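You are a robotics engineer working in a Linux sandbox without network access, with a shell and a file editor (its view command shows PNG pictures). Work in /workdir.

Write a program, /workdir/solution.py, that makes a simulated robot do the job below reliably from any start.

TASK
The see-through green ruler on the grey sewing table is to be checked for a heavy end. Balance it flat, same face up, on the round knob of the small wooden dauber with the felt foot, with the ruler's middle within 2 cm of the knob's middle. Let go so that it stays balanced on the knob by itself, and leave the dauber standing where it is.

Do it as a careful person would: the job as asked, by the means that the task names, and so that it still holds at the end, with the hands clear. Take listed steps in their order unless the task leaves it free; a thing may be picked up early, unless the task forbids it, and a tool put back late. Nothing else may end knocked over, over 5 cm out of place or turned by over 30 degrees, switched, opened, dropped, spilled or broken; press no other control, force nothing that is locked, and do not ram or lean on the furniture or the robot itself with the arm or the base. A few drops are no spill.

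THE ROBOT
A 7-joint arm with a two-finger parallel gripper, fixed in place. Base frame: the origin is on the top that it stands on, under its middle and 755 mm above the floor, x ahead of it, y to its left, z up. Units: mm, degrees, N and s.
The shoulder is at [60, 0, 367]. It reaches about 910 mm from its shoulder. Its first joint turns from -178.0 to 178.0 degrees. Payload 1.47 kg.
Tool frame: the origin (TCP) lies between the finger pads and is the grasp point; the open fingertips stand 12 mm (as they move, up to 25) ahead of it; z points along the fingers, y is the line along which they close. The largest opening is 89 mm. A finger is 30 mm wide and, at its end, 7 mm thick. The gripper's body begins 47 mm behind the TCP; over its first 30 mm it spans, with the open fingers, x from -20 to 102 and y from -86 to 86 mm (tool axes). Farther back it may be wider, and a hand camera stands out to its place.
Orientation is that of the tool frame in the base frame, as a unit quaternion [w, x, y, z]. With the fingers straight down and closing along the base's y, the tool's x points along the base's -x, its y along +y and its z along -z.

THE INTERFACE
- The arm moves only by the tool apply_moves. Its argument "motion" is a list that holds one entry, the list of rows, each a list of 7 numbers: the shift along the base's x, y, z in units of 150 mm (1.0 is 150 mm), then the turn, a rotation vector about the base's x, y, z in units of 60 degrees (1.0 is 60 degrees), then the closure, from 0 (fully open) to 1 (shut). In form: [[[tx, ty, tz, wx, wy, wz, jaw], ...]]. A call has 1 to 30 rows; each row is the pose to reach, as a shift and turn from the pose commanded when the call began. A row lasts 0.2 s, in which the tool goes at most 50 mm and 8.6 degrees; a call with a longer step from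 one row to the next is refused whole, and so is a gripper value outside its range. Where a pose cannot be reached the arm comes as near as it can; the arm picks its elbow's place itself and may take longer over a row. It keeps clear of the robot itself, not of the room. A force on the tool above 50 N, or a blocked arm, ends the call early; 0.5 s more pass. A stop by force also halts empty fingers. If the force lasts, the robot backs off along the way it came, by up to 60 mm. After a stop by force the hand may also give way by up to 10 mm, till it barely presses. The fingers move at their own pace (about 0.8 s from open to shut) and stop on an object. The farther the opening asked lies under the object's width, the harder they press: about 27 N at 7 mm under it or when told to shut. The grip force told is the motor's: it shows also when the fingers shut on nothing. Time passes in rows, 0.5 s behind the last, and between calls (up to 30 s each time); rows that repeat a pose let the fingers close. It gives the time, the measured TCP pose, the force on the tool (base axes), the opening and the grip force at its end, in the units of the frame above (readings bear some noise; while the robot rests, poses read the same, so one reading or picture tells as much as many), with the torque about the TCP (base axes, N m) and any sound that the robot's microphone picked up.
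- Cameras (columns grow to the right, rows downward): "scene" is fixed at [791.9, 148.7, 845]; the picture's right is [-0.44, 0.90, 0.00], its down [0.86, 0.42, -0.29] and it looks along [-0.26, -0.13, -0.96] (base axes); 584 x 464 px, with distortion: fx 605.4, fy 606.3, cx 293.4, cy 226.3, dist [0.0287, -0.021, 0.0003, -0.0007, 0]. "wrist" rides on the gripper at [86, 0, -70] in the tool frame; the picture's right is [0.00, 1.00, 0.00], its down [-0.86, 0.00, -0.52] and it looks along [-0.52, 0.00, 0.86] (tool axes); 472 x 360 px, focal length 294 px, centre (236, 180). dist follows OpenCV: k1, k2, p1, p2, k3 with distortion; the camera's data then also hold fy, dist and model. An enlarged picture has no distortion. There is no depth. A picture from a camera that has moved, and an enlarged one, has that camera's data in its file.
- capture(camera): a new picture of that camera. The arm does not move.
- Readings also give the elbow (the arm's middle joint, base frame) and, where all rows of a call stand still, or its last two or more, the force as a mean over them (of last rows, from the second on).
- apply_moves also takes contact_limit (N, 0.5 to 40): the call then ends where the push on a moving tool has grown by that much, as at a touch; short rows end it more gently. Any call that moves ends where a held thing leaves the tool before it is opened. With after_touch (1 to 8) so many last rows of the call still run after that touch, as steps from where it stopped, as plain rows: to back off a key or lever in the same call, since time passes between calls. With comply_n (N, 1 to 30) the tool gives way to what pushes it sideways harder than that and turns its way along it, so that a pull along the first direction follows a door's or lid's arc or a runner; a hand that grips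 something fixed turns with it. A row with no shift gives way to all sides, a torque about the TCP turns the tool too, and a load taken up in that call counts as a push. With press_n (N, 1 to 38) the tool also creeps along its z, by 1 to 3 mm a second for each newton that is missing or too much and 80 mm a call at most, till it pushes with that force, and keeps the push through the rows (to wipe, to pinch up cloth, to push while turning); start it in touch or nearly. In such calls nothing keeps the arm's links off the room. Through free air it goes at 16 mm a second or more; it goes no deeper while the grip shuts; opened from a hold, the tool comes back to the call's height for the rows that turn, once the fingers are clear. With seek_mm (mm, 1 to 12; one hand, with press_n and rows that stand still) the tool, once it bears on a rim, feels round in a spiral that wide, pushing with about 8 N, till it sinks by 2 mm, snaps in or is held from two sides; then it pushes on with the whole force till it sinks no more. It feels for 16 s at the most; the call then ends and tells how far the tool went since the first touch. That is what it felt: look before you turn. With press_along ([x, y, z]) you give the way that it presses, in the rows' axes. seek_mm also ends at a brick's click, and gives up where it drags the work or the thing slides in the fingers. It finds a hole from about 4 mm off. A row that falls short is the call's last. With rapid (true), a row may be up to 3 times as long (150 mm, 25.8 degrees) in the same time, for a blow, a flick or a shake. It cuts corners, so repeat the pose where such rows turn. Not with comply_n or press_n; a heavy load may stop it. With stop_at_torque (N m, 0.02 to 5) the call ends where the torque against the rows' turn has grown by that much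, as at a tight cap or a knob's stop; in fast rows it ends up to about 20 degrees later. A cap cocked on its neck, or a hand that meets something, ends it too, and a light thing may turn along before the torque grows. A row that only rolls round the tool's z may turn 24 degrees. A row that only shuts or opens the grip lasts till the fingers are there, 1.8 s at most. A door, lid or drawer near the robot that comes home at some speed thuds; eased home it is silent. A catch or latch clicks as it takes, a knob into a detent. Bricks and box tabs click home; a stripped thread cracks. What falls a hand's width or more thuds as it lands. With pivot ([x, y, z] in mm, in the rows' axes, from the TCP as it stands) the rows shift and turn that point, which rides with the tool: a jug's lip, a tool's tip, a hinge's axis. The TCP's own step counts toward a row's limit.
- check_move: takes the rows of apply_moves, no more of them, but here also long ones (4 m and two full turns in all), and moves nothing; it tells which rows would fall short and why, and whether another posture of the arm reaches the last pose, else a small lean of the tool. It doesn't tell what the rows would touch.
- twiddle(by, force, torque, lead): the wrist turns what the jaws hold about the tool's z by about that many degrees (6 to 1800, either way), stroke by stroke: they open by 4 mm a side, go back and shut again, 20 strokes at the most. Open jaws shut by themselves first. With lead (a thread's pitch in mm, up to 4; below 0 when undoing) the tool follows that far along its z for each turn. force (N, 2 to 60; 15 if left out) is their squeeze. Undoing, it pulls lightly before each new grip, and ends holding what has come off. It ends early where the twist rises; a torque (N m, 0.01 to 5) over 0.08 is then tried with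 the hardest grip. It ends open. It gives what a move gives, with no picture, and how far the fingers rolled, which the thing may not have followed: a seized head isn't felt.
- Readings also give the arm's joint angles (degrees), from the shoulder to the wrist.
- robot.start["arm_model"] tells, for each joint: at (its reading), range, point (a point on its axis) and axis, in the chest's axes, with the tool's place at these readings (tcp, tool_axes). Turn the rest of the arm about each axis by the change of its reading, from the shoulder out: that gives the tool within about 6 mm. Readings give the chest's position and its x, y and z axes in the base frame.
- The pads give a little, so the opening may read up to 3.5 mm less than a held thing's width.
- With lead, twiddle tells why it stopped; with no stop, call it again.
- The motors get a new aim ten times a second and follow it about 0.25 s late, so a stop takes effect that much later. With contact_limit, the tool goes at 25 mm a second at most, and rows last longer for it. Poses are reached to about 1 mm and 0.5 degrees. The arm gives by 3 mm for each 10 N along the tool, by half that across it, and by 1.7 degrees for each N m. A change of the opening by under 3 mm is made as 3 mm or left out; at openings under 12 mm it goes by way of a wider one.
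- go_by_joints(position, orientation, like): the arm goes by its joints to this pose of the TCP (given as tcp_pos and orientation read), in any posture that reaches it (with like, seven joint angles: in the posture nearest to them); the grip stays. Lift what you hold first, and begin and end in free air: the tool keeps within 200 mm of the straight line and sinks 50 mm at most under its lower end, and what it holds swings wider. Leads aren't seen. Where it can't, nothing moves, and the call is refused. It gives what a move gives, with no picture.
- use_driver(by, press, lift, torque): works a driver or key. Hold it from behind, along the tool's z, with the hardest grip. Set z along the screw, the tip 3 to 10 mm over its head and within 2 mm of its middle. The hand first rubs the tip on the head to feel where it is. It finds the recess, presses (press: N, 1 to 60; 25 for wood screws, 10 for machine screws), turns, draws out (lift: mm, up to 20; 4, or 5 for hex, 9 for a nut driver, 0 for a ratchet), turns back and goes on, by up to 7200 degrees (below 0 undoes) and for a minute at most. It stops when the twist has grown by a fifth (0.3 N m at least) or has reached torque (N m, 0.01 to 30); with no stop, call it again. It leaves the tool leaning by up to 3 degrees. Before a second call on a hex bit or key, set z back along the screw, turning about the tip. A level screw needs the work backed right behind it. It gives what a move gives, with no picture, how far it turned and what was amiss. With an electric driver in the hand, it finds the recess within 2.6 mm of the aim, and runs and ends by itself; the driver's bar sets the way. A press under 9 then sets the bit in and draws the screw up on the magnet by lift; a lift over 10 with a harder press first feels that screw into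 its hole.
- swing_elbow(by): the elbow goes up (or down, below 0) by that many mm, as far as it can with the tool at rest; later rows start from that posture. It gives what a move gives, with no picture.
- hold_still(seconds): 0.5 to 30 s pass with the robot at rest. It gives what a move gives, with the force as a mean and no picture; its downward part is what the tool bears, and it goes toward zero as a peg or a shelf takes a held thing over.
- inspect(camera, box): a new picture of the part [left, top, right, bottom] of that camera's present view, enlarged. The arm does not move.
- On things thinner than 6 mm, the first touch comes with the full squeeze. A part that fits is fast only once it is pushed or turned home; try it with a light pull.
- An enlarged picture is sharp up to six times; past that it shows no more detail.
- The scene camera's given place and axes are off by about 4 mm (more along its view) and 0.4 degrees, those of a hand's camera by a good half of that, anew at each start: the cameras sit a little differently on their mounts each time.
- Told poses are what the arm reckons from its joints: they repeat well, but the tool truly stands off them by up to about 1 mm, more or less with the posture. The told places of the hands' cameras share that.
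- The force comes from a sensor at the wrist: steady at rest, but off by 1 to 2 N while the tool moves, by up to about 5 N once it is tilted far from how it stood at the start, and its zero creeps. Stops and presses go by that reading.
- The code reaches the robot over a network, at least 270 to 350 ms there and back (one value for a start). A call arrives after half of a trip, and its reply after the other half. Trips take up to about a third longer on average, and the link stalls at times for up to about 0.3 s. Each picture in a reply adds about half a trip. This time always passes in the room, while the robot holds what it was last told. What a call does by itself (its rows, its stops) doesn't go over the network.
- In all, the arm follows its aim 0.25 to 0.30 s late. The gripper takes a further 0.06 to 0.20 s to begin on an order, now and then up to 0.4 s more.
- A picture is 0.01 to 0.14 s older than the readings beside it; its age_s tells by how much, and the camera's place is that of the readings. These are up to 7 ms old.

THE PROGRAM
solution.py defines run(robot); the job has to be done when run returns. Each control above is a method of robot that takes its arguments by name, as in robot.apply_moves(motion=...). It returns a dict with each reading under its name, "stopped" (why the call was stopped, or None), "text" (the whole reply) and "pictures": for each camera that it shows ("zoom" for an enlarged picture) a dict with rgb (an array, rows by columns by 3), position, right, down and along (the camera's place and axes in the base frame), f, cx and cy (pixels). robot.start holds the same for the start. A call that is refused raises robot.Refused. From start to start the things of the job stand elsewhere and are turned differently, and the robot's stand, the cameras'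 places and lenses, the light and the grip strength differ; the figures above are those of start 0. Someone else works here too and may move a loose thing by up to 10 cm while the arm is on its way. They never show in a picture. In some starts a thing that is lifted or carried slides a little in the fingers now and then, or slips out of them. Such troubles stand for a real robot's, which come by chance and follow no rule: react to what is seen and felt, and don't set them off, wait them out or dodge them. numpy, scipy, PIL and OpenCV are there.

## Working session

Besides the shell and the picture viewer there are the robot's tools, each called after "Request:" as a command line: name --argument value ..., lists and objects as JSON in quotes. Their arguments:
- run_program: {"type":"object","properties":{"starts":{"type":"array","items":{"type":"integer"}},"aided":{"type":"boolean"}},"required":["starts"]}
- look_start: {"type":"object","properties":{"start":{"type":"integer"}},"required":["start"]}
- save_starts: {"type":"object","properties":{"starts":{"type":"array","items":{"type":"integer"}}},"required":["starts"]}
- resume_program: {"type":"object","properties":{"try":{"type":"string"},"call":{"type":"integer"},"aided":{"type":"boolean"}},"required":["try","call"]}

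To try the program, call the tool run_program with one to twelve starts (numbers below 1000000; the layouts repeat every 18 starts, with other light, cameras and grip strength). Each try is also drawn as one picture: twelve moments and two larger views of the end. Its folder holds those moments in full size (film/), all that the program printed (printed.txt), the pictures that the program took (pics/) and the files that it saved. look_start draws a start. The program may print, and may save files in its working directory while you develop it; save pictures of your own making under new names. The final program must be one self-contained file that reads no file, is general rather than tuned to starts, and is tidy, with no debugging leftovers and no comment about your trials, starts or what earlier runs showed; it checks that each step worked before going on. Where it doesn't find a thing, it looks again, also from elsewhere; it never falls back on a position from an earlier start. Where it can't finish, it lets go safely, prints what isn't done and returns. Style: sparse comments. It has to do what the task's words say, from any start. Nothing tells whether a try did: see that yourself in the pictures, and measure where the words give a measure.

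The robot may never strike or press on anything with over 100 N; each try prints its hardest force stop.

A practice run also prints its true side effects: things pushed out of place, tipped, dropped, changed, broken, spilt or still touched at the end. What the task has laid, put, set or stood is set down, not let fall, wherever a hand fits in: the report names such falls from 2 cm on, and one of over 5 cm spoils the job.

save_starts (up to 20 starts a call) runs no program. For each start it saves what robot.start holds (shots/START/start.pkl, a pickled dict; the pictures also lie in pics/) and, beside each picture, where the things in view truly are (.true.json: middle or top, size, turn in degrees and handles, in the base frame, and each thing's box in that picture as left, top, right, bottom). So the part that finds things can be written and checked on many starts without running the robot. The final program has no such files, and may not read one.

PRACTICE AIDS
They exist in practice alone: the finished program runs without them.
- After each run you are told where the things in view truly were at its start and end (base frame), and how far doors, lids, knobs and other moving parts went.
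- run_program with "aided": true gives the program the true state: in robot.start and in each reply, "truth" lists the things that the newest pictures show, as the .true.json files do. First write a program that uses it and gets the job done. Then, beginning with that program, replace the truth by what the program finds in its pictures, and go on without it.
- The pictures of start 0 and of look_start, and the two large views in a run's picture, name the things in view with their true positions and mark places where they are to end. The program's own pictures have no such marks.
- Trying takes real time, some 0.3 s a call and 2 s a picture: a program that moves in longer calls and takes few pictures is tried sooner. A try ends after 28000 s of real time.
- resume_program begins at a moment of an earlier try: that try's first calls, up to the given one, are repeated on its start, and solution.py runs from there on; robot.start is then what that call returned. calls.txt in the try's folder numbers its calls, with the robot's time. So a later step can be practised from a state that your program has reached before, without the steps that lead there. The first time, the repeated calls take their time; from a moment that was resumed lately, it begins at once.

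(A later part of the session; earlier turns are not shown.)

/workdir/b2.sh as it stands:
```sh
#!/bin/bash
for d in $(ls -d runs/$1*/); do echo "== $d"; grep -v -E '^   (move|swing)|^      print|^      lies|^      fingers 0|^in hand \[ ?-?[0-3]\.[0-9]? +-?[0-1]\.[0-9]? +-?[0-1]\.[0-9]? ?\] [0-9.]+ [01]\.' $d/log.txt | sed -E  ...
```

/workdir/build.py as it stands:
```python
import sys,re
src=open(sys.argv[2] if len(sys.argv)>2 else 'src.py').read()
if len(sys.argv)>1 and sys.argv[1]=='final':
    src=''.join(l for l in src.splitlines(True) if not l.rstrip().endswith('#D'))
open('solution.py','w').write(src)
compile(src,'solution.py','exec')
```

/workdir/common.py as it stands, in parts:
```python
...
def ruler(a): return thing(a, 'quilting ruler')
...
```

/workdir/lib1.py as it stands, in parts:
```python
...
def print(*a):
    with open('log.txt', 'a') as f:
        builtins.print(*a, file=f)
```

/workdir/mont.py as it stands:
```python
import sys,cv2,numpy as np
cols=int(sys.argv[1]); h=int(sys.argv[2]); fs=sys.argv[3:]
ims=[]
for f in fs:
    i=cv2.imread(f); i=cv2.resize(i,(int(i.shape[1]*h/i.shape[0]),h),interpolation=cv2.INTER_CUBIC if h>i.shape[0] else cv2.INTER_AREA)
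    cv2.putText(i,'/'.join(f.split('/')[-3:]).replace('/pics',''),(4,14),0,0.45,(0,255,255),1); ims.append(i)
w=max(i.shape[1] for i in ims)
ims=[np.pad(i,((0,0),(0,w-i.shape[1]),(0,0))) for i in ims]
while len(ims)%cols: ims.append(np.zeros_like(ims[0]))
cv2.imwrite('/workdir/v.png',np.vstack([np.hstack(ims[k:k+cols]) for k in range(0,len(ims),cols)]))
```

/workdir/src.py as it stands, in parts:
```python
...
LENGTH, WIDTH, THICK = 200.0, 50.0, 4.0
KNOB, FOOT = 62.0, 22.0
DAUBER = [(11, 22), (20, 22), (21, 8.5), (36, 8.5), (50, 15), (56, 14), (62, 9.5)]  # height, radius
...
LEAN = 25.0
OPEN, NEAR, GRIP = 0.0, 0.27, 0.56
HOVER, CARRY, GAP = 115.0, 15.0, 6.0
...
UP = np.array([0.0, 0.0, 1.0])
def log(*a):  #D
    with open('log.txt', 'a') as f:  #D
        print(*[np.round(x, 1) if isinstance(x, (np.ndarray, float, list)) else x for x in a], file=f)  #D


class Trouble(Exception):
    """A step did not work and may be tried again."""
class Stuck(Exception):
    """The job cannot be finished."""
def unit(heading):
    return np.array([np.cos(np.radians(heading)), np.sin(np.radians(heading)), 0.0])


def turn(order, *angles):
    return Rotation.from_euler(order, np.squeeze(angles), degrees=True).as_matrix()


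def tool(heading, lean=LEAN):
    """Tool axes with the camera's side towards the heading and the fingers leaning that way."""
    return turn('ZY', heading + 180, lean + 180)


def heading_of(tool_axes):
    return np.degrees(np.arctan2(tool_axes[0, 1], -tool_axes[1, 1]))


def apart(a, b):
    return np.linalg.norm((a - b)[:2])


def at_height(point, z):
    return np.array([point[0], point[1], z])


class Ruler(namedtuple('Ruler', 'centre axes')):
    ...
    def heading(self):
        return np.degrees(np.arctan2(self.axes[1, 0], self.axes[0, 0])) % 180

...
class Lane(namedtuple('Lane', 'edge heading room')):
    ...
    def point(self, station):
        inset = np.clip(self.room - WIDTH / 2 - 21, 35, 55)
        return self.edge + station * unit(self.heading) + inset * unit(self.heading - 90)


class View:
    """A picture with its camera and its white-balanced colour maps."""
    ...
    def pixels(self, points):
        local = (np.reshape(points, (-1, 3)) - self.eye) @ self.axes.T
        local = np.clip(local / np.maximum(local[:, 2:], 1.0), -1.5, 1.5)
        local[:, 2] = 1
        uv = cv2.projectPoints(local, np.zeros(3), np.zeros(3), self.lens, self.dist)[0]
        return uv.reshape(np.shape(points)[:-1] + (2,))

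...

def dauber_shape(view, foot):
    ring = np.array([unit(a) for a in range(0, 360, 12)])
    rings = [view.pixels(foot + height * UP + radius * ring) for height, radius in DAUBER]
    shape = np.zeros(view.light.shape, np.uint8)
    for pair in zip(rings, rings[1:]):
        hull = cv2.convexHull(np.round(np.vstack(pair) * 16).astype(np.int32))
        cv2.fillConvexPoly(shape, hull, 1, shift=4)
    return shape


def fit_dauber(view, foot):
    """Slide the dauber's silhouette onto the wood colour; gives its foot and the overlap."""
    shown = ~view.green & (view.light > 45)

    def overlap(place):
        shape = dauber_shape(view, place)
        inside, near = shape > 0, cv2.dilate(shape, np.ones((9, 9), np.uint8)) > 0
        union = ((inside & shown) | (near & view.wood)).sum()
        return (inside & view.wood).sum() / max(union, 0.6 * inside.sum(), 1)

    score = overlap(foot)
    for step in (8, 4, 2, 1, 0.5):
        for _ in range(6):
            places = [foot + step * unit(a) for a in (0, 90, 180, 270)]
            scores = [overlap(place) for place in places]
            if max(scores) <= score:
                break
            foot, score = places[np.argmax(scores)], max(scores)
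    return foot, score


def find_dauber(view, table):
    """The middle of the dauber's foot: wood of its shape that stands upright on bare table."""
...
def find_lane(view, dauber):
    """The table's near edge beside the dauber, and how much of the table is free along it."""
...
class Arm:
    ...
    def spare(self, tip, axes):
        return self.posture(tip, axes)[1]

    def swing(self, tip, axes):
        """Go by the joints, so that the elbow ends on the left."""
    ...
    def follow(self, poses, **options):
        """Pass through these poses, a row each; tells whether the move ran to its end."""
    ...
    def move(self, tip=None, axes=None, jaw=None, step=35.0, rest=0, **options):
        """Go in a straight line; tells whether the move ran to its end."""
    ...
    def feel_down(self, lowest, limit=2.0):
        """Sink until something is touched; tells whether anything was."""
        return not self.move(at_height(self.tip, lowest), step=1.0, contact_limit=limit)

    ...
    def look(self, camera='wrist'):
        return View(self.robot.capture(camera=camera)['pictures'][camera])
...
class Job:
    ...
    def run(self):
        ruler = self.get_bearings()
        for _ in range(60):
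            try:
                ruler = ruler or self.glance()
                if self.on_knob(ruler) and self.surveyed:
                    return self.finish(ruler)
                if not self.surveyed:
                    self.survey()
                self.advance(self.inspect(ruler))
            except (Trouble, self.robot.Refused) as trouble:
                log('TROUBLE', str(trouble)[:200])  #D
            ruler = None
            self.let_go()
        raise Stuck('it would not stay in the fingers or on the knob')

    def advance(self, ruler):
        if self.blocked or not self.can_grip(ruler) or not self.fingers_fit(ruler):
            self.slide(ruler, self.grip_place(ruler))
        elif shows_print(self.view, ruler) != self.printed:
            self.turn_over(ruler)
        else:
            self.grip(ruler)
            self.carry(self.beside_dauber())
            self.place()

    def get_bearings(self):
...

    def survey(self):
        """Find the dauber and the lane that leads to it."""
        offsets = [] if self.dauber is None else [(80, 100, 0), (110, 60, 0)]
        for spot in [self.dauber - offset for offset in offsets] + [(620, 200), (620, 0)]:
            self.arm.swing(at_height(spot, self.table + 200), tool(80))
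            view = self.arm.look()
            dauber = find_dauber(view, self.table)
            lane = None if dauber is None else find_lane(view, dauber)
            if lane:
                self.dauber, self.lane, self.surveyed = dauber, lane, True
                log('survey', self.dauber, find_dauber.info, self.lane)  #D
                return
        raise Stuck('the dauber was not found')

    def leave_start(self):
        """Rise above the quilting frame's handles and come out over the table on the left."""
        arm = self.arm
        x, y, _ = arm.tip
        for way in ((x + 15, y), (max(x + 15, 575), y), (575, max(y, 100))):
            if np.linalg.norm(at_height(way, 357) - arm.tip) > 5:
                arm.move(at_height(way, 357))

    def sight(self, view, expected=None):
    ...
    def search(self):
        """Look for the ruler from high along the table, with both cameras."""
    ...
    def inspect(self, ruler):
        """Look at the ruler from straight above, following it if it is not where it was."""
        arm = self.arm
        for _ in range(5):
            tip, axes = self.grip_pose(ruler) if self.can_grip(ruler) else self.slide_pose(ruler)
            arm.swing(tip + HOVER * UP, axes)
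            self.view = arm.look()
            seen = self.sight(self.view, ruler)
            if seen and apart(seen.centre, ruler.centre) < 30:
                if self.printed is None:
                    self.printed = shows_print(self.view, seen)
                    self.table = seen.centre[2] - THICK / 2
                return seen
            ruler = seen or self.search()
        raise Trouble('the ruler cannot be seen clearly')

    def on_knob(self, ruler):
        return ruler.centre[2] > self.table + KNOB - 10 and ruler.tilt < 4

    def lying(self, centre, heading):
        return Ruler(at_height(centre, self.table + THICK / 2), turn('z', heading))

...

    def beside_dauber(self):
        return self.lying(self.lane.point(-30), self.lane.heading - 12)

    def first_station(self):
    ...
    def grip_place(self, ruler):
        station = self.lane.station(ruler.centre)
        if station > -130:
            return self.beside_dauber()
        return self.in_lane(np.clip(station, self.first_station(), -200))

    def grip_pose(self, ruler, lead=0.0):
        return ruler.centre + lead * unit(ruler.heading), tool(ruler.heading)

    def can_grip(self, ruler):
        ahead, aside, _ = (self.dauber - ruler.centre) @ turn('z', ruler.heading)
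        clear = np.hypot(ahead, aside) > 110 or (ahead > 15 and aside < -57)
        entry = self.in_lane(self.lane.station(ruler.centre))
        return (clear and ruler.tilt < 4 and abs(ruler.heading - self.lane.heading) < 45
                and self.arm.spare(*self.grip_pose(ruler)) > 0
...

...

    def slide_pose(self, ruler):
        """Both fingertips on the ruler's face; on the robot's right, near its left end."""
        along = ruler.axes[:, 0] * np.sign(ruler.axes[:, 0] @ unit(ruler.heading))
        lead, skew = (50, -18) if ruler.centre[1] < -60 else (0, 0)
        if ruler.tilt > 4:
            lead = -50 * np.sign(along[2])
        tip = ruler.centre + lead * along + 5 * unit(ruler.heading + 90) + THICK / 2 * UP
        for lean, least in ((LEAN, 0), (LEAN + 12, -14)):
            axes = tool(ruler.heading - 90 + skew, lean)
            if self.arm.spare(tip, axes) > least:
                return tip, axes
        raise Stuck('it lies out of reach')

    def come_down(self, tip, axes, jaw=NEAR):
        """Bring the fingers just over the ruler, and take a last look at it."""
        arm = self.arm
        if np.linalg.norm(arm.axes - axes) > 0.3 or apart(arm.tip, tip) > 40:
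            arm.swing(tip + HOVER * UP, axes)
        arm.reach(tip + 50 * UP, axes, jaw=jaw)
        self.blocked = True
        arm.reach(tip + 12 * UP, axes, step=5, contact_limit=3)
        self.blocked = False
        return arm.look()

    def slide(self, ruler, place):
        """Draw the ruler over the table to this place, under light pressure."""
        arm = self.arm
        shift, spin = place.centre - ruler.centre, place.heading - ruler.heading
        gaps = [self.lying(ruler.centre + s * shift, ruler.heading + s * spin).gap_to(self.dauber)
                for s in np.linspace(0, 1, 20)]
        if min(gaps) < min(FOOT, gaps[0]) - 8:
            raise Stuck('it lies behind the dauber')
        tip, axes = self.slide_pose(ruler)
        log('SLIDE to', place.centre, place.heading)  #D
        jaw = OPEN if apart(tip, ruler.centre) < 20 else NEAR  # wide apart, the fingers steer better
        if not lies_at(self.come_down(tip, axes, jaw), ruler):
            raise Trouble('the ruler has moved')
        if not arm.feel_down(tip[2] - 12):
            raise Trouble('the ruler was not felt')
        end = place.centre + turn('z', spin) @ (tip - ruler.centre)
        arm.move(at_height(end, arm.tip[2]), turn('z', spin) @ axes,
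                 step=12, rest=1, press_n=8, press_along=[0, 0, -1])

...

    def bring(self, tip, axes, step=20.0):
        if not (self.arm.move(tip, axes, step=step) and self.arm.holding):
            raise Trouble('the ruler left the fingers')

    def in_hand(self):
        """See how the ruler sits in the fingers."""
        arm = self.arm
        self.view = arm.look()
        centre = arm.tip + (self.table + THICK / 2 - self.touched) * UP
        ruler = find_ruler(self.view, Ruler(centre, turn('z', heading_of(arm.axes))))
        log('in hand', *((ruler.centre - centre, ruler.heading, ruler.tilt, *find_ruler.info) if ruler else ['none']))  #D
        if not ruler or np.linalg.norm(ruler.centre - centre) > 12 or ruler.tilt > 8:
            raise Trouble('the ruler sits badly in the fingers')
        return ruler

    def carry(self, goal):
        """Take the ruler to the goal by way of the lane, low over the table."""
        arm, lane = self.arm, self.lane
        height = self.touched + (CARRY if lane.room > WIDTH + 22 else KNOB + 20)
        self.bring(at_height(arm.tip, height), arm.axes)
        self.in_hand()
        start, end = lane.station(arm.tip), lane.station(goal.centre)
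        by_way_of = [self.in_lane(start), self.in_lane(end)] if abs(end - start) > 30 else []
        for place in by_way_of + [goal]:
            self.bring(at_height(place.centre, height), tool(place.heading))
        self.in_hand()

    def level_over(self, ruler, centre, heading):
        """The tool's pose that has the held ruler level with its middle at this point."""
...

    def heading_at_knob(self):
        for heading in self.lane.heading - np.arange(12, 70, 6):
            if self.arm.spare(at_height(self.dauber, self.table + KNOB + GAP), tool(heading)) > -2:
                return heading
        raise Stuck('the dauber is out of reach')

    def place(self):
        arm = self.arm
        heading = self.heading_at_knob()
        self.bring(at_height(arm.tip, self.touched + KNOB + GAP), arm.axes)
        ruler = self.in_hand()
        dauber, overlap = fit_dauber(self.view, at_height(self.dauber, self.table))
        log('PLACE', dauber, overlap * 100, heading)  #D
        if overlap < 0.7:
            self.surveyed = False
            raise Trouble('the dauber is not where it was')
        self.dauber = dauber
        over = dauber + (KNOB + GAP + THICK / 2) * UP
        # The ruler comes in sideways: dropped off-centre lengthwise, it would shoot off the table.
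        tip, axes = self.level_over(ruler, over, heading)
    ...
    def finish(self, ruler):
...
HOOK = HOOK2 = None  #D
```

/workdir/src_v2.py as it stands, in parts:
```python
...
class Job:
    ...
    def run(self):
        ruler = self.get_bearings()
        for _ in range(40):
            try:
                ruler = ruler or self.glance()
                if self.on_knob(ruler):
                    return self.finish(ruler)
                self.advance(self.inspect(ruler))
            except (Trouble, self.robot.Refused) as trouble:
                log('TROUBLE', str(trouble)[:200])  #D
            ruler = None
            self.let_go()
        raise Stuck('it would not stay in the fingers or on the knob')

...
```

View /workdir/v.png

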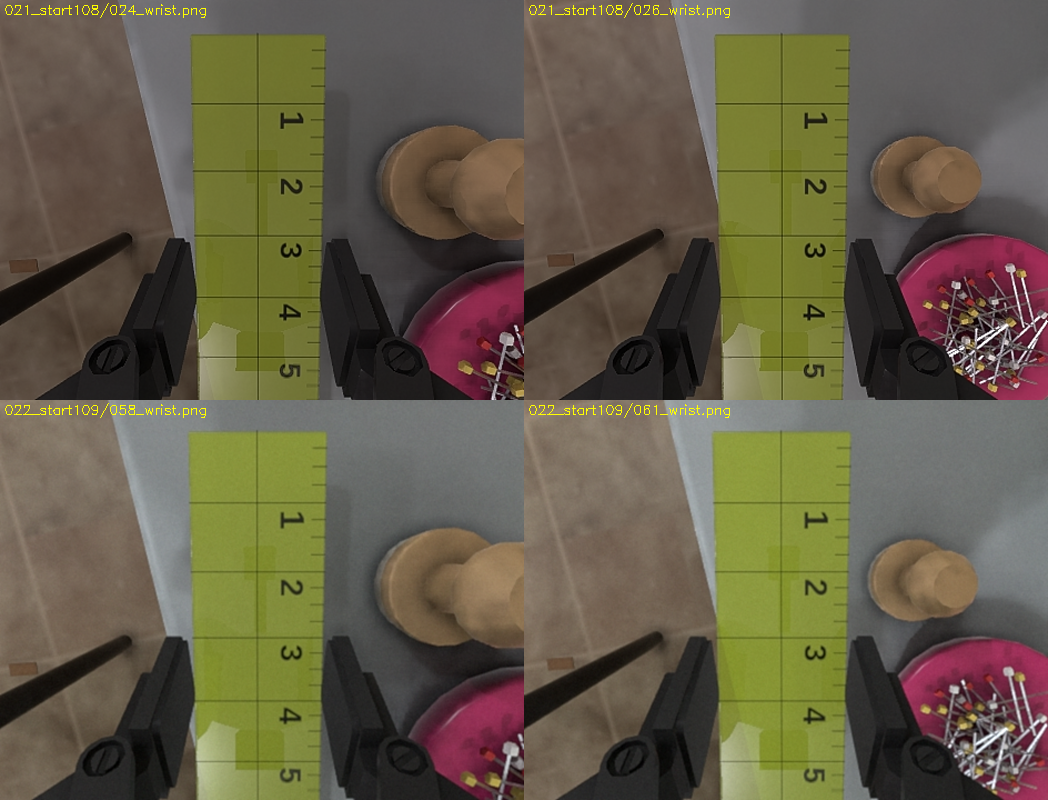

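```bash
cd /workdir && cp src.py src_v3.py && python3 - <<'E'
s=open('src.py').read()
def rep(a,b):
    global s
    assert s.count(a)==1,(s.count(a),a)
    s=s.replace(a,b)
def between(a,b,new):
    global s
    i=s.index(a); j=s.index(b,i)
    s=s[:i]+new+s[j:]
rep("return np.degrees(np.arctan2(self.axes[1, 0], self.axes[0, 0])) % 180",
    "return (np.degrees(np.arctan2(self.axes[1, 0], self.axes[0, 0])) + 45) % 180 - 45")
between('def dauber_shape(view, foot):','    for step in (8, 4, 2, 1, 0.5):','''def dauber_overlap(view, foot):
    """How well the wood colour fills the silhouette of a dauber that stands here, 0 to 1."""
    ring = np.array([unit(a) for a in range(0, 360, 12)])
    rings = [view.pixels(foot + height * UP + radius * ring) for height, radius in DAUBER]
    shape = np.zeros(view.light.shape, np.uint8)
    for pair in zip(rings, rings[1:]):
        hull = cv2.convexHull(np.round(np.vstack(pair) * 16).astype(np.int32))
        cv2.fillConvexPoly(shape, hull, 1, shift=4)
    inside, near = shape > 0, cv2.dilate(shape, np.ones((9, 9), np.uint8)) > 0
    union = ((inside & ~view.green & (view.light > 45)) | (near & view.wood)).sum()
    return (inside & view.wood).sum() / max(union, 0.6 * inside.sum(), 1)


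def fit_dauber(view, foot):
    """Slide the dauber's silhouette onto the wood colour; gives its foot and the overlap."""
    score = dauber_overlap(view, foot)
''')
rep("scores = [overlap(place) for place in places]","scores = [dauber_overlap(view, place) for place in places]")
rep('''                if self.on_knob(ruler) and self.surveyed:
                    return self.finish(ruler)
                if not self.surveyed:
''','''                if self.on_knob(ruler):
                    return self.finish(ruler)
                if not self.lane or (not self.surveyed and ruler.tilt < 4):
''')
rep('''            self.carry(self.beside_dauber())
            self.place()
''','''            self.place(self.carry(self.beside_dauber()))
''')
between('    def survey(self):','    def leave_start','''    def survey(self):
        """Find the dauber and the lane that leads to it, then measure the dauber from above."""
        arm = self.arm
        offsets = [] if self.dauber is None else [(80, 100, 0), (110, 60, 0)]
        for spot in [self.dauber - offset for offset in offsets] + [(620, 200), (620, 0)]:
            arm.swing(at_height(spot, self.table + 200), tool(80))
            view = arm.look()
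            dauber = find_dauber(view, self.table)
            lane = None if dauber is None else find_lane(view, dauber)
            if not lane:
                continue
            self.dauber, self.lane = dauber, lane
            heading = self.heading_at_knob()
            arm.swing(dauber - 52 * unit(heading) + HOVER * UP, tool(heading))
            self.dauber, overlap = fit_dauber(arm.look(), dauber)
            log('survey', dauber, find_dauber.info, self.dauber, overlap * 100, self.lane)  #D
            self.surveyed = overlap > 0.7
            if self.surveyed:
                return
        raise Stuck('the dauber was not found standing')

''')
rep('''    def beside_dauber(self):
        return self.lying(self.lane.point(-30), self.lane.heading - 12)
''','''    def beside_dauber(self, skew=12):
        """The place in the lane from which the ruler, turned inwards, points past the dauber."""
        return self.lying(self.lane.point(1.5 * skew - 48), self.lane.heading - skew)
''')
rep('''        if station > -130:
            return self.beside_dauber()
''','''        if station > -130:
            return self.beside_dauber(max(self.lane.heading - ruler.heading - 25, 12))
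''')
between('    def slide_pose(self, ruler):','    def come_down','''    def slide_pose(self, ruler):
        """Both fingertips on the ruler's face, as far apart along it as the arm's reach allows."""
        along = ruler.axes[:, 0] * np.sign(ruler.axes[:, 0] @ unit(ruler.heading))
        lead, skews = (50, [-18]) if ruler.centre[1] < -60 else (0, [0, 18, 40, 65])
        if ruler.tilt > 4:
            lead = -50 * np.sign(along[2])
        tip = ruler.centre + lead * along + 4 * unit(ruler.heading + 90) + THICK / 2 * UP
        for skew in skews:
            for lean, least in ((LEAN, 0), (LEAN + 12, -14)):
                axes = tool(ruler.heading - 90 + skew, lean)
                if self.arm.spare(tip, axes) > least:
                    spread = min(44, 86 - abs(lead), 14 / (abs(unit(skew)[1]) + 1e-6))
                    return tip, axes, 1 - (2 * spread - 7) / OPENING
        raise Stuck('it lies out of reach')

''')
rep("OPEN, NEAR, GRIP = 0.0, 0.27, 0.56","OPENING, OPEN, NEAR, GRIP = 89.0, 0.0, 0.27, 0.56")
rep('''            tip, axes = self.grip_pose(ruler) if self.can_grip(ruler) else self.slide_pose(ruler)
''','''            tip, axes = (self.grip_pose if self.can_grip(ruler) else self.slide_pose)(ruler)[:2]
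''')
rep('''        tip, axes = self.slide_pose(ruler)
        log('SLIDE to', place.centre, place.heading)  #D
        jaw = OPEN if apart(tip, ruler.centre) < 20 else NEAR  # wide apart, the fingers steer better
''','''        tip, axes, jaw = self.slide_pose(ruler)
        log('SLIDE to', place.centre, place.heading, 'skew', heading_of(axes) - ruler.heading + 90, jaw * 100)  #D
''')
rep("if not arm.feel_down(tip[2] - 12):","if not arm.feel_down(tip[2] - 18):")
between('    def bring(self','    def in_hand','''    def bring(self, tip, axes, step=20.0):
        self.check_hold(self.arm.move(tip, axes, step=step))

    def check_hold(self, arrived):
        if not (arrived and self.arm.holding):
            raise Trouble('the ruler left the fingers')

''')
rep('''            self.bring(at_height(place.centre, height), tool(place.heading))
        self.in_hand()
''','''            self.bring(at_height(place.centre, height), tool(place.heading))
        return self.in_hand()
''')
rep("np.arange(12, 70, 6)","np.arange(40, 71, 6)")
between('    def place(self):','''        ruler = self.in_hand()
        if apart(ruler.centre, over) > 2''','''    def climb(self, tip, axes):
        """Curve up round the dauber, away from the table's edge, and come over it sideways."""
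        arm = self.arm
        first, last = heading_of(arm.axes), heading_of(axes)
        start, end = (arm.tip - tip) @ turn('z', first), np.array([0, 58, 0])
        poses = []
        for share in np.linspace(0, 1, 9)[1:]:
            heading = first + share * (last - first)
            poses.append((tip + turn('z', heading) @ (start + share * (end - start)),
                          turn('z', heading - last) @ axes))
        poses += [(tip + aside * unit(last + 90), axes) for aside in np.linspace(end[1], 0, 4)]
        if HOOK: poses = HOOK(self, poses, tip, axes, last)  #D
        self.check_hold(arm.follow(poses))

    def place(self, ruler):
        """Set the held ruler down on the knob and open the fingers."""
        arm = self.arm
        self.surveyed = False  # a mishap from here on may shift the dauber
        dauber, heading = at_height(self.dauber, self.table), self.heading_at_knob()
        log('PLACE', dauber, dauber_overlap(self.view, dauber) * 100, heading)  #D
        if dauber_overlap(self.view, dauber) < 0.65:
            raise Trouble('the dauber is not where it was')
        over = dauber + (KNOB + GAP + THICK / 2) * UP
        self.climb(*self.level_over(ruler, over, heading))
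''')
open('src.py','w').write(s)
E
cat > t_low2.py <<'E'
import json, glob, re, numpy as np
from PIL import Image
import src
from src import *
def load(p):
    d=json.load(open(p[:-4]+'.json')); d['rgb']=np.array(Image.open(p).convert('RGB')); return d
for d in sorted(glob.glob('runs/02[12]_*/'))[::2]:
    L=open(d+'log.txt').read()
    m=re.search(r'PLACE \[\s*([\d.]+)\s+([\d.]+)\s+([-\d.]+)\s*\] ([\d.]+)',L)
    if not m: continue
    D=np.array([float(m.group(i)) for i in (1,2,3)])
    for p in sorted(glob.glob(d+'pics/*wrist.png')):
        pic=load(p); e=np.array(pic['position'])
        if abs(e[2]-D[2]-143)<6 and np.linalg.norm(e[:2]-D[:2]-(-66,18))<12:
            v=View(pic); print(d[5:],[round(dauber_overlap(v,D+np.array([*o,0])),2) for o in ((0,0),(1,0),(-3,0),(0,3),(0,-3),(0,8),(-8,0),(8,0),(15,0),(30,0))]); break
E
python3 t_low2.py | sed 's/np.float64//g'; python3 build.py dev
```

```text
021_start108/ [(0.93), (0.94), (0.88), (0.83), (0.89), (0.69), (0.79), (0.87), (0.81), (0.72)]
021_start116/ [(0.92), (0.93), (0.87), (0.82), (0.88), (0.68), (0.78), (0.86), (0.81), (0.72)]
021_start119/ [(0.92), (0.93), (0.86), (0.83), (0.9), (0.69), (0.78), (0.86), (0.8), (0.73)]
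021_start122/ [(0.9), (0.91), (0.85), (0.8), (0.86), (0.66), (0.75), (0.85), (0.79), (0.7)]
022_start109/ [(0.92), (0.93), (0.86), (0.84), (0.88), (0.69), (0.78), (0.87), (0.81), (0.72)]
022_start112/ [(0.9), (0.92), (0.85), (0.81), (0.86), (0.68), (0.76), (0.86), (0.81), (0.73)]
022_start114/ [(0.91), (0.92), (0.85), (0.84), (0.87), (0.69), (0.77), (0.88), (0.82), (0.73)]
022_start117/ [(0.91), (0.92), (0.87), (0.81), (0.89), (0.68), (0.78), (0.85), (0.79), (0.7)]
022_start123/ [(0.92), (0.93), (0.86), (0.83), (0.88), (0.68), (0.78), (0.88), (0.82), (0.74)]
```

```bash
cd /workdir && sed -i 's/if dauber_overlap(self.view, dauber) < 0.65:/if dauber_overlap(self.view, dauber) < 0.75:/' src.py && cat > exp_drop.py <<'E'

OFFS = [24, -4, 32]
def _h(job, poses, tip, axes, heading):
    if not OFFS: return poses
    d = OFFS.pop(0)
    job.check_hold(job.arm.follow(poses[:-d] if d < 0 else poses[:9] + [(tip + (58 + d) / 2 * unit(heading + 90), axes), (tip + d * unit(heading + 90), axes)]))
    job.arm.move(jaw=NEAR, rest=4)
    r = job.robot.capture(camera='scene')
    r2 = job.robot.capture(camera='wrist')
    log('DROP', d, str([(t['name'][-6:], t['centre'], t['yaw'], t.get('tilt')) for t in r.get('truth', []) + r2.get('truth', []) if 'ruler' in t['name'] or 'dauber' in t['name']][:2]))
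    raise Trouble('experiment drop')
HOOK = _h
E
python3 build.py dev && cat exp_drop.py >> solution.py
```

```text
(no output)
```

Request:
run_program --starts '[0,7]' --aided true

```text
start 0: the program ran to its end; ended at 303 s after 168 calls; force stops 0; side effects: green ruler tipped; picture: runs/023_start0/film.png
truly, at the start (base frame, mm): quilting ruler middle [680.0, -95.0, -33.0], turned -98.0 degrees; felt dauber middle [730.0, 250.0, -4.0], turned -90.0 degrees; power adapter middle [820.0, -90.0, -20.0], turned -80.0 degrees
truly, at the end (base frame, mm): quilting ruler middle [698.0, 273.0, -10.0], turned 49.0 degrees; felt dauber middle [730.0, 250.0, -4.0], turned -90.0 degrees; power adapter middle [820.0, -90.0, -20.0], turned -80.0 degrees; rolled floral fabric middle [900.0, -50.0, -10.0], turned -42.0 degrees; pattern booklet middle [900.0, -80.0, -33.0], turned -82.0 degrees; adapter lead middle [962.0, -242.0, -32.0]
Not done: the ruler is not balanced on the dauber as asked; it is not to be seen on the table.

start 7: the program ran to its end; ended at 428 s after 224 calls; force stops 0; side effects: none; picture: runs/023_start7/film.png
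truly, at the start (base frame, mm): quilting ruler middle [763.0, -178.0, -33.0], turned -98.0 degrees; felt dauber middle [780.0, 250.0, -4.0], turned -90.0 degrees; magnetic pin dish middle [800.0, 160.0, -22.0], turned -90.0 degrees; quilting frame back left clamp tab middle [293.0, -241.0, 175.0], turned to -0.0 degrees (shut 0.0, open 70.0); quilting frame back left machine clamp middle [293.0, -250.0, 154.0], slid to 0.0 (shut 0.0, open 50.0); power adapter middle [870.0, -90.0, -20.0], turned -80.0 degrees
truly, at the end (base frame, mm): quilting ruler middle [781.0, 249.0, 29.0], turned -130.0 degrees; felt dauber middle [780.0, 250.0, -4.0], turned -90.0 degrees; magnetic pin dish middle [800.0, 160.0, -22.0], turned -90.0 degrees; thread spool middle [970.0, 200.0, 58.0], turned 25.0 degrees; clip tin middle [960.0, 250.0, 0.0], turned -78.0 degrees; open tin of leather balm middle [900.0, 500.0, -26.0], turned -90.0 degrees; quilt clip middle [1085.0, 225.0, -25.0], turned -104.0 degrees; rolled floral fabric middle [950.0, -50.0, -10.0], turned -42.0 degrees; clip box middle [1130.0, 200.0, -5.0], turned -85.0 degrees; power adapter middle [870.0, -90.0, -20.0], turned -80.0 degrees; pattern booklet middle [950.0, -80.0, -33.0], turned -82.0 degrees
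truly, parts that move: quilting frame back left clamp tab turns from 0 (shut) to 70 (open) degrees: -0 at the start, -0 to -0 on the way, -0 at the end; quilting frame back left machine clamp slides from 0 (shut) to 50 (open) mm: 0 at the start, 0 to 0 on the way, 0 at the end
Done: the ruler balances on the knob, 1 mm off its middle.
```

```bash
cd /workdir; ./b2.sh 023
```

```text
== runs/023_start0/
survey [729.6 248.1 -41.9] 0.9 [728.6 249.6 -41.9] 95.0 edge 613 90.0 room=84)
[679.2 -96.2 -34.3] 82.0 0.4 GRIP sight none
TROUBLE the ruler has moved
[ 687.5 -168.7 -34.9] 80.6 0.7 | SLIDE to [651.6 -86.9 -34.3] 90.0 skew -18.0 27.0
[652.2 -92. -34.3] 89.9 0.6 GRIP PLACE [728.6 249.6 -36.4] 91.2 50.0
DROP 24 [(' ruler', [682.0, 291.0, -33.0], -122.0, 180), ('dauber', [730.0, 250.0, -4.0], -90.0, 0)]
TROUBLE experiment drop
[679.5 291. -35. ] 58.1 1.3 | survey [728.4 247.3 -36.4] 0.8 [728.9 249.3 -36.4] 90.2 edge 614 90.0 room=84)
[680. 292.9 -34.1] 57.9 0.3 | SLIDE to [652.4 217.3 -34.4] 78.0 skew -0.0 9.0
[653.2 215.1 -34.2] 77.1 0.6 GRIP [650.9 -14.9 -34.5] 89.9 0.5 GRIP TURN OVER
[650. -72.2 -34.4] 89.3 0.5 GRIP PLACE [728.9 249.3 -36.4] 91.6 50.0
DROP -4 [(' ruler', [663.0, 256.0, -33.0], 65.0, 0), ('dauber', [730.0, 250.0, -4.0], -90.0, 0)]
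TROUBLE experiment drop
[661.2 255.7 -34.3] 64.7 1.0 | survey [728. 248. -36.4] 0.9 [728. 249. -36.4] 90.0 edge 613 90.0 room=84)
[661.6 255.6 -34.3] 64.6 0.7 |  fingers 9
SLIDE to [652. 218. -34.4] 78.0 skew -0.0 9.0
[651.7 218.3 -34.4] 77.2 0.6 GRIP PLACE [728. 249. -35.9] 90.8 50.0
DROP 32 [(' ruler', [698.0, 273.0, -10.0], 49.0, 90), ('dauber', [730.0, 250.0, -4.0], -90.0, 0)]
TROUBLE experiment drop
sight none
sight none
sight none
sight none
sight none
sight none
== runs/023_start7/
survey [776.1 249.8 -29.7] 0.8 [780.1 250.8 -29.7] 86.0 edge 666 90.0 room=80)
[ 763.2 -176.5 -33.2] 82.5 1.6 | SLIDE to [701.1 -25.2 -33.2] 90.0 skew -18.0 27.0
[699.6 -25.4 -32.9] 90.3 0.7 GRIP PLACE [780.1 250.8 -34.6] 96.6 50.0
DROP 24 [(' ruler', [736.0, 283.0, -33.0], -131.0, 180), ('dauber', [780.0, 250.0, -4.0], -90.0, 0)]
TROUBLE experiment drop
[735.9 284.4 -33.9] 49.2 1.6 | survey [777.7 250.6 -34.6] 0.8 [779.7 250.1 -34.6] 90.1 edge 665 90.0 room=82)
[737. 284.2 -32.9] 49.0 0.1 | SLIDE to [701.7 226.6 -32.6] 74.0 skew 0.0 9.0
[701. 227.8 -33.2] 71.8 1.3 GRIP [700.3 48.5 -32.8] 90.8 0.6 GRIP TURN OVER
[701.5 -5.2 -33. ] 90.6 0.8 GRIP PLACE [779.7 250.1 -34.5] 95.1 50.0
DROP -4 [(' ruler', [711.0, 258.0, -33.0], 66.0, 0), ('dauber', [780.0, 250.0, -4.0], -90.0, 0)]
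TROUBLE experiment drop
[710.7 259.2 -33.3] 65.9 1.5 | survey [778.1 249.9 -34.5] 0.8 [780.1 249.9 -34.5] 90.4 edge 666 90.0 room=82)
[710.4 259.4 -33.2] 65.9 0.8 |  fingers 10
SLIDE to [702.1 219.9 -32.5] 78.0 skew -0.0 9.0
[704.8 221. -33. ] 76.2 1.2 GRIP PLACE [780.1 249.9 -34.4] 95.5 50.0
DROP 32 [(' ruler', [732.0, 284.0, -33.0], 51.0, 180), ('dauber', [780.0, 250.0, -4.0], -90.0, 0)]
TROUBLE experiment drop
[731.9 285. -33.7] 51.2 1.9 | survey [779.4 249.2 -34.4] 0.8 [780.4 251.2 -34.4] 89.5 edge 665 90.0 room=82)
[733.1 284.6 -32.7] 51.1 0.2 | SLIDE to [701.4 222. -32.4] 76.1 skew 0.0 9.0
[698.5 222.9 -32.8] 74.6 1.3 GRIP [700.1 46.7 -32.8] 89.9 0.7 GRIP TURN OVER
[698.9 -8.2 -32.8] 90.9 0.6 GRIP PLACE [780.4 251.2 -34.4] 95.1 50.0
set True [ 0.5 -0.4 -0.6] 62.3
```

```bash
cd /workdir && python3 mont.py 3 400 $(ls runs/023_start0/pics/*.png | tail -11 | head -6)
```

```text
(no output)
```

View /workdir/v.png

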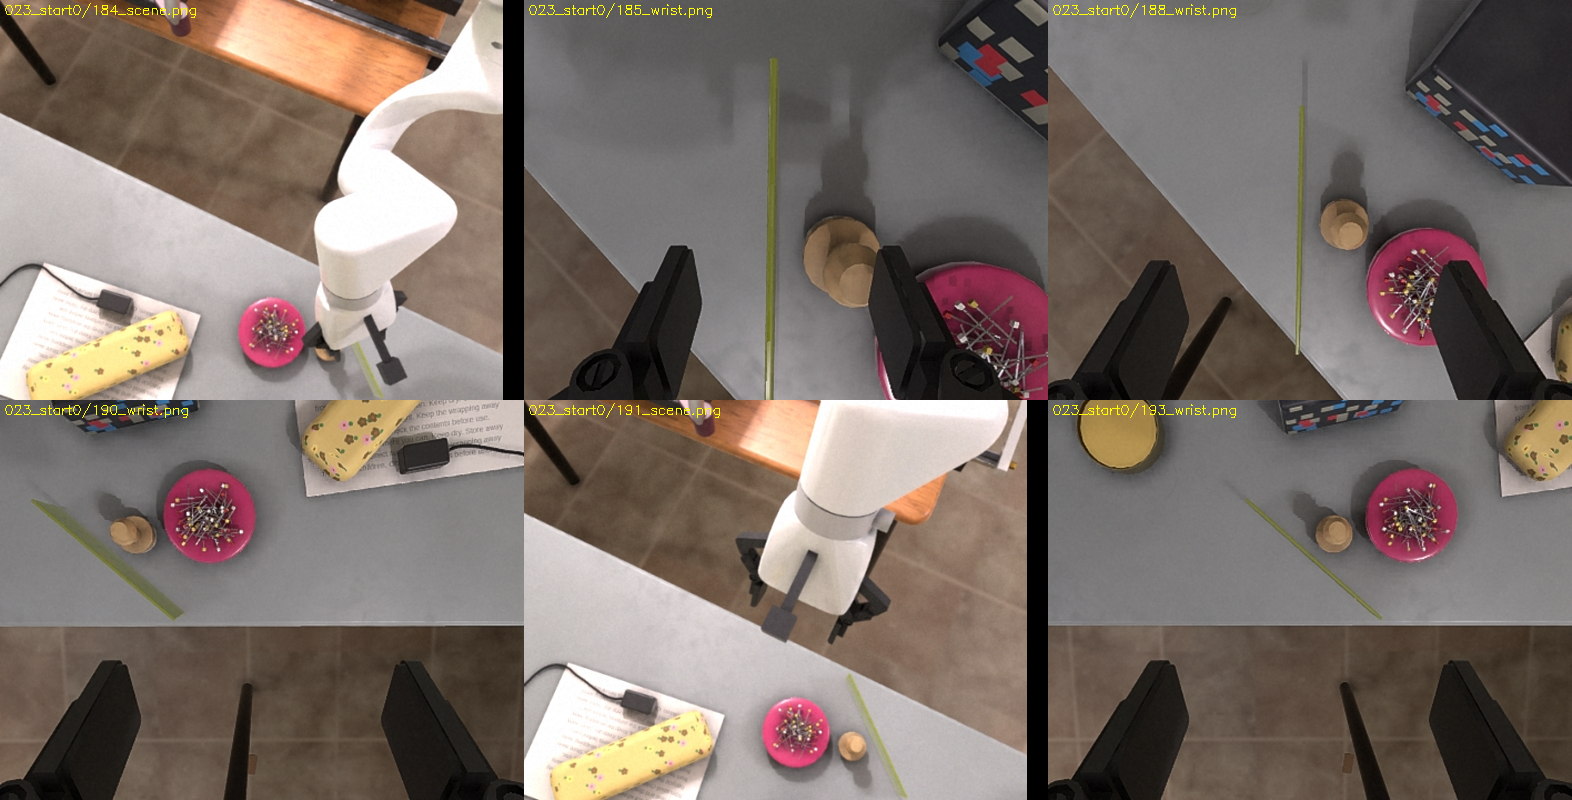

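```bash
cd /workdir && python3 build.py dev
```

```text
(no output)
```

Request:
run_program --starts '[113,109,124,4,130,131,133,139,141,142]'

```text
start 113: the program ran to its end; ended at 328 s after 188 calls; force stops 0; side effects: none; picture: runs/024_start113/film.png
truly, at the start (base frame, mm): quilting ruler middle [692.0, -90.0, -33.0], turned -98.0 degrees; felt dauber middle [780.0, 250.0, -4.0], turned -90.0 degrees
truly, at the end (base frame, mm): quilting ruler middle [782.0, 251.0, 29.0], turned -130.0 degrees; magnetic pin dish middle [800.0, 160.0, -22.0], turned -90.0 degrees; thread spool middle [970.0, 200.0, 58.0], turned 25.0 degrees; clip tin middle [960.0, 250.0, 0.0], turned -78.0 degrees; open tin of leather balm middle [900.0, 500.0, -26.0], turned -90.0 degrees; rolled floral fabric middle [950.0, -50.0, -10.0], turned -42.0 degrees; clip box middle [1130.0, 200.0, -5.0], turned -85.0 degrees; power adapter middle [870.0, -90.0, -20.0], turned -80.0 degrees; pattern booklet middle [950.0, -80.0, -33.0], turned -82.0 degrees
Done: the ruler balances on the knob, 1 mm off its middle.

start 109: the program ran to its end; ended at 78 s after 42 calls; force stops 0; side effects: none; picture: runs/024_start109/film.png
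truly, at the start (base frame, mm): quilting ruler middle [716.0, -84.0, -33.0], turned -98.0 degrees; felt dauber middle [730.0, 250.0, -4.0], turned -90.0 degrees; magnetic pin dish middle [750.0, 160.0, -22.0], turned -90.0 degrees; power adapter middle [820.0, -90.0, -20.0], turned -80.0 degrees; thread spool middle [920.0, 200.0, 58.0], turned 25.0 degrees
truly, at the end (base frame, mm): quilting ruler middle [730.0, 251.0, 29.0], turned -131.0 degrees; felt dauber middle [730.0, 250.0, -4.0], turned -90.0 degrees; magnetic pin dish middle [750.0, 160.0, -22.0], turned -90.0 degrees; thread spool middle [920.0, 200.0, 58.0], turned 25.0 degrees; clip tin middle [910.0, 250.0, 0.0], turned -78.0 degrees; open tin of leather balm middle [850.0, 500.0, -26.0], turned -90.0 degrees; quilt clip middle [1035.0, 225.0, -25.0], turned -104.0 degrees; rolled floral fabric middle [900.0, -50.0, -10.0], turned -42.0 degrees; clip box middle [1080.0, 200.0, -5.0], turned -85.0 degrees; power adapter middle [820.0, -90.0, -20.0], turned -80.0 degrees; pattern booklet middle [900.0, -80.0, -33.0], turned -82.0 degrees
Done: the ruler balances on the knob, 1 mm off its middle.

start 124: the program ran to its end; ended at 135 s after 78 calls; force stops 0; side effects: none; picture: runs/024_start124/film.png
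truly, at the start (base frame, mm): quilting ruler middle [728.0, -43.0, -33.0], turned -98.0 degrees; felt dauber middle [780.0, 250.0, -4.0], turned -90.0 degrees; quilting frame back left clamp tab middle [292.0, -241.0, 175.0], turned to -0.0 degrees (shut 0.0, open 70.0); quilting frame back left machine clamp middle [293.0, -250.0, 154.0], slid to 0.0 (shut 0.0, open 50.0); quilting frame back right machine clamp middle [301.0, -472.0, 154.0], slid to 0.0 (shut 0.0, open 50.0); quilting frame top carriage middle [150.0, -354.0, 196.0], slid to 0.0 (shut 0.0, open 240.0); quilting frame carriage brake middle [79.0, -204.0, 118.0], turned to -0.0 degrees (shut 0.0, open 70.0)
truly, at the end (base frame, mm): quilting ruler middle [781.0, 250.0, 29.0], turned -130.0 degrees; magnetic pin dish middle [800.0, 160.0, -22.0], turned -90.0 degrees; thread spool middle [970.0, 200.0, 58.0], turned 25.0 degrees; clip tin middle [960.0, 250.0, 0.0], turned -78.0 degrees; quilt clip middle [1085.0, 225.0, -25.0], turned -104.0 degrees; quilt clip middle [1085.0, 180.0, -25.0], turned -77.0 degrees; quilt clip middle [1113.0, 225.0, -25.0], turned -88.0 degrees; rolled floral fabric middle [950.0, -50.0, -10.0], turned -42.0 degrees; quilt clip middle [1113.0, 180.0, -25.0], turned -89.0 degrees; clip box middle [1130.0, 200.0, -5.0], turned -85.0 degrees; power adapter middle [870.0, -90.0, -20.0], turned -80.0 degrees; quilt clip middle [1141.0, 225.0, -25.0], turned -103.0 degrees; quilt clip middle [1141.0, 180.0, -25.0], turned -102.0 degrees; thread spool middle [1110.0, 45.0, 2.0], turned 175.0 degrees; pattern booklet middle [950.0, -80.0, -33.0], turned -82.0 degrees; thread stand middle [1125.0, 70.0, 120.0], turned -90.0 degrees
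truly, parts that move: quilting frame back left clamp tab turns from 0 (shut) to 70 (open) degrees: -0 at the start, -0 to -0 on the way, -0 at the end; quilting frame back left machine clamp slides from 0 (shut) to 50 (open) mm: 0 at the start, 0 to 0 on the way, 0 at the end; quilting frame back right machine clamp slides from 0 (shut) to 50 (open) mm: 0 at the start, 0 to 0 on the way, 0 at the end; quilting frame top carriage slides from 0 (shut) to 240 (open) mm: 0 at the start, 0 to 0 on the way, 0 at the end; quilting frame carriage brake turns from 0 (shut) to 70 (open) degrees: -0 at the start, -0 to -0 on the way, -0 at the end; white sewing machine foot lifter turns from 0 (shut) to 50 (open) degrees: 0.3 at the start, 0.3 to 0.3 on the way, 0.3 at the end
Done: the ruler balances on the knob, 0 mm off its middle.

start 4: the program ran to its end; ended at 132 s after 74 calls; force stops 0; side effects: none; picture: runs/024_start4/film.png
truly, at the start (base frame, mm): quilting ruler middle [733.0, -36.0, -33.0], turned -98.0 degrees; felt dauber middle [780.0, 250.0, -4.0], turned -90.0 degrees; magnetic pin dish middle [800.0, 160.0, -22.0], turned -90.0 degrees
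truly, at the end (base frame, mm): quilting ruler middle [780.0, 250.0, 29.0], turned -130.0 degrees; magnetic pin dish middle [800.0, 160.0, -22.0], turned -90.0 degrees; thread spool middle [970.0, 200.0, 58.0], turned 25.0 degrees; clip tin middle [960.0, 250.0, 0.0], turned -78.0 degrees; open tin of leather balm middle [900.0, 500.0, -26.0], turned -90.0 degrees; rolled floral fabric middle [950.0, -50.0, -10.0], turned -42.0 degrees; clip box middle [1130.0, 200.0, -5.0], turned -85.0 degrees; power adapter middle [870.0, -90.0, -20.0], turned -80.0 degrees; pattern booklet middle [950.0, -80.0, -33.0], turned -82.0 degrees
Done: the ruler balances on the knob, 1 mm off its middle.

start 130: the program ran to its end; ended at 96 s after 50 calls; force stops 0; side effects: none; picture: runs/024_start130/film.png
truly, at the start (base frame, mm): quilting ruler middle [733.0, -36.0, -33.0], turned -98.0 degrees; felt dauber middle [780.0, 250.0, -4.0], turned -90.0 degrees; power adapter middle [870.0, -90.0, -20.0], turned -80.0 degrees; quilting frame top carriage middle [150.0, -354.0, 196.0], slid to 0.0 (shut 0.0, open 240.0)
truly, at the end (base frame, mm): quilting ruler middle [781.0, 250.0, 29.0], turned -130.0 degrees; magnetic pin dish middle [800.0, 160.0, -22.0], turned -90.0 degrees; thread spool middle [970.0, 200.0, 58.0], turned 25.0 degrees; clip tin middle [960.0, 250.0, 0.0], turned -78.0 degrees; rolled floral fabric middle [950.0, -50.0, -10.0], turned -42.0 degrees; clip box middle [1130.0, 200.0, -5.0], turned -85.0 degrees; power adapter middle [870.0, -90.0, -20.0], turned -80.0 degrees; pattern booklet middle [950.0, -80.0, -33.0], turned -82.0 degrees
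truly, parts that move: quilting frame top carriage slides from 0 (shut) to 240 (open) mm: 0 at the start, 0 to 0 on the way, 0 at the end
Done: the ruler balances on the knob, 1 mm off its middle.

start 131: the program ran to its end; ended at 96 s after 50 calls; force stops 0; side effects: none; picture: runs/024_start131/film.png
truly, at the start (base frame, mm): quilting ruler middle [692.0, -90.0, -33.0], turned -98.0 degrees; felt dauber middle [780.0, 250.0, -4.0], turned -90.0 degrees; power adapter middle [870.0, -90.0, -20.0], turned -80.0 degrees; quilting frame top carriage middle [150.0, -354.0, 196.0], slid to 0.0 (shut 0.0, open 240.0); magnetic pin dish middle [800.0, 160.0, -22.0], turned -90.0 degrees
truly, at the end (base frame, mm): quilting ruler middle [781.0, 250.0, 29.0], turned -130.0 degrees; magnetic pin dish middle [800.0, 160.0, -22.0], turned -90.0 degrees; thread spool middle [970.0, 200.0, 58.0], turned 25.0 degrees; clip tin middle [960.0, 250.0, 0.0], turned -78.0 degrees; rolled floral fabric middle [950.0, -50.0, -10.0], turned -42.0 degrees; clip box middle [1130.0, 200.0, -5.0], turned -85.0 degrees; power adapter middle [870.0, -90.0, -20.0], turned -80.0 degrees; pattern booklet middle [950.0, -80.0, -33.0], turned -82.0 degrees
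truly, parts that move: quilting frame top carriage slides from 0 (shut) to 240 (open) mm: 0 at the start, 0 to 0 on the way, 0 at the end
Done: the ruler balances on the knob, 1 mm off its middle.

start 133: the program ran to its end; ended at 81 s after 42 calls; force stops 0; side effects: none; picture: runs/024_start133/film.png
truly, at the start (base frame, mm): quilting ruler middle [763.0, -178.0, -33.0], turned -98.0 degrees; felt dauber middle [780.0, 250.0, -4.0], turned -90.0 degrees; magnetic pin dish middle [800.0, 160.0, -22.0], turned -90.0 degrees
truly, at the end (base frame, mm): quilting ruler middle [780.0, 249.0, 29.0], turned -130.0 degrees; felt dauber middle [780.0, 250.0, -4.0], turned -90.0 degrees; magnetic pin dish middle [800.0, 160.0, -22.0], turned -90.0 degrees; thread spool middle [970.0, 200.0, 58.0], turned 25.0 degrees; clip tin middle [960.0, 250.0, 0.0], turned -78.0 degrees; rolled floral fabric middle [950.0, -50.0, -10.0], turned -42.0 degrees; clip box middle [1130.0, 200.0, -5.0], turned -85.0 degrees; power adapter middle [870.0, -90.0, -20.0], turned -80.0 degrees; pattern booklet middle [950.0, -80.0, -33.0], turned -82.0 degrees
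Done: the ruler balances on the knob, 0 mm off its middle.

start 139: the program ran to its end; ended at 76 s after 41 calls; force stops 0; side effects: none; picture: runs/024_start139/film.png
truly, at the start (base frame, mm): quilting ruler middle [731.0, -126.0, -33.0], turned -98.0 degrees; felt dauber middle [780.0, 250.0, -4.0], turned -90.0 degrees
truly, at the end (base frame, mm): quilting ruler middle [781.0, 248.0, 29.0], turned -130.0 degrees; felt dauber middle [780.0, 250.0, -4.0], turned -90.0 degrees; magnetic pin dish middle [800.0, 160.0, -22.0], turned -90.0 degrees; thread spool middle [970.0, 200.0, 58.0], turned 25.0 degrees; clip tin middle [960.0, 250.0, 0.0], turned -78.0 degrees; open tin of leather balm middle [900.0, 500.0, -26.0], turned -90.0 degrees; quilt clip middle [1085.0, 225.0, -25.0], turned -104.0 degrees; quilt clip middle [1085.0, 180.0, -25.0], turned -77.0 degrees; quilt clip middle [1113.0, 225.0, -25.0], turned -88.0 degrees; rolled floral fabric middle [950.0, -50.0, -10.0], turned -42.0 degrees; quilt clip middle [1113.0, 180.0, -25.0], turned -89.0 degrees; clip box middle [1130.0, 200.0, -5.0], turned -85.0 degrees; power adapter middle [870.0, -90.0, -20.0], turned -80.0 degrees; quilt clip middle [1141.0, 225.0, -25.0], turned -103.0 degrees; quilt clip middle [1141.0, 180.0, -25.0], turned -102.0 degrees; thread spool middle [1110.0, 45.0, 2.0], turned 175.0 degrees
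Done: the ruler balances on the knob, 1 mm off its middle.

start 141: the program ran to its end; ended at 138 s after 75 calls; force stops 0; side effects: none; picture: runs/024_start141/film.png
truly, at the start (base frame, mm): quilting ruler middle [711.0, -95.0, -33.0], turned -98.0 degrees; felt dauber middle [730.0, 200.0, -4.0], turned -90.0 degrees; magnetic pin dish middle [750.0, 110.0, -22.0], turned -90.0 degrees
truly, at the end (base frame, mm): quilting ruler middle [730.0, 199.0, 29.0], turned -130.0 degrees; felt dauber middle [730.0, 200.0, -4.0], turned -90.0 degrees; magnetic pin dish middle [750.0, 110.0, -22.0], turned -90.0 degrees; thread spool middle [920.0, 150.0, 58.0], turned 25.0 degrees; clip tin middle [910.0, 200.0, 0.0], turned -78.0 degrees; open tin of leather balm middle [850.0, 450.0, -26.0], turned -90.0 degrees; rolled floral fabric middle [900.0, -100.0, -10.0], turned -42.0 degrees; clip box middle [1080.0, 150.0, -5.0], turned -85.0 degrees; power adapter middle [820.0, -140.0, -20.0], turned -80.0 degrees; pattern booklet middle [900.0, -130.0, -33.0], turned -82.0 degrees
Done: the ruler balances on the knob, 0 mm off its middle.

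start 142: the program ran to its end; ended at 59 s after 32 calls; force stops 0; side effects: none; picture: runs/024_start142/film.png
truly, at the start (base frame, mm): quilting ruler middle [728.0, -43.0, -33.0], turned -98.0 degrees; felt dauber middle [780.0, 250.0, -4.0], turned -90.0 degrees; magnetic pin dish middle [800.0, 160.0, -22.0], turned -90.0 degrees
truly, at the end (base frame, mm): quilting ruler middle [780.0, 250.0, 29.0], turned -130.0 degrees; magnetic pin dish middle [800.0, 160.0, -22.0], turned -90.0 degrees; thread spool middle [970.0, 200.0, 58.0], turned 25.0 degrees; clip tin middle [960.0, 250.0, 0.0], turned -78.0 degrees; open tin of leather balm middle [900.0, 500.0, -26.0], turned -90.0 degrees; rolled floral fabric middle [950.0, -50.0, -10.0], turned -42.0 degrees; clip box middle [1130.0, 200.0, -5.0], turned -85.0 degrees; power adapter middle [870.0, -90.0, -20.0], turned -80.0 degrees; pattern booklet middle [950.0, -80.0, -33.0], turned -82.0 degrees
Done: the ruler balances on the knob, 1 mm off its middle.
```

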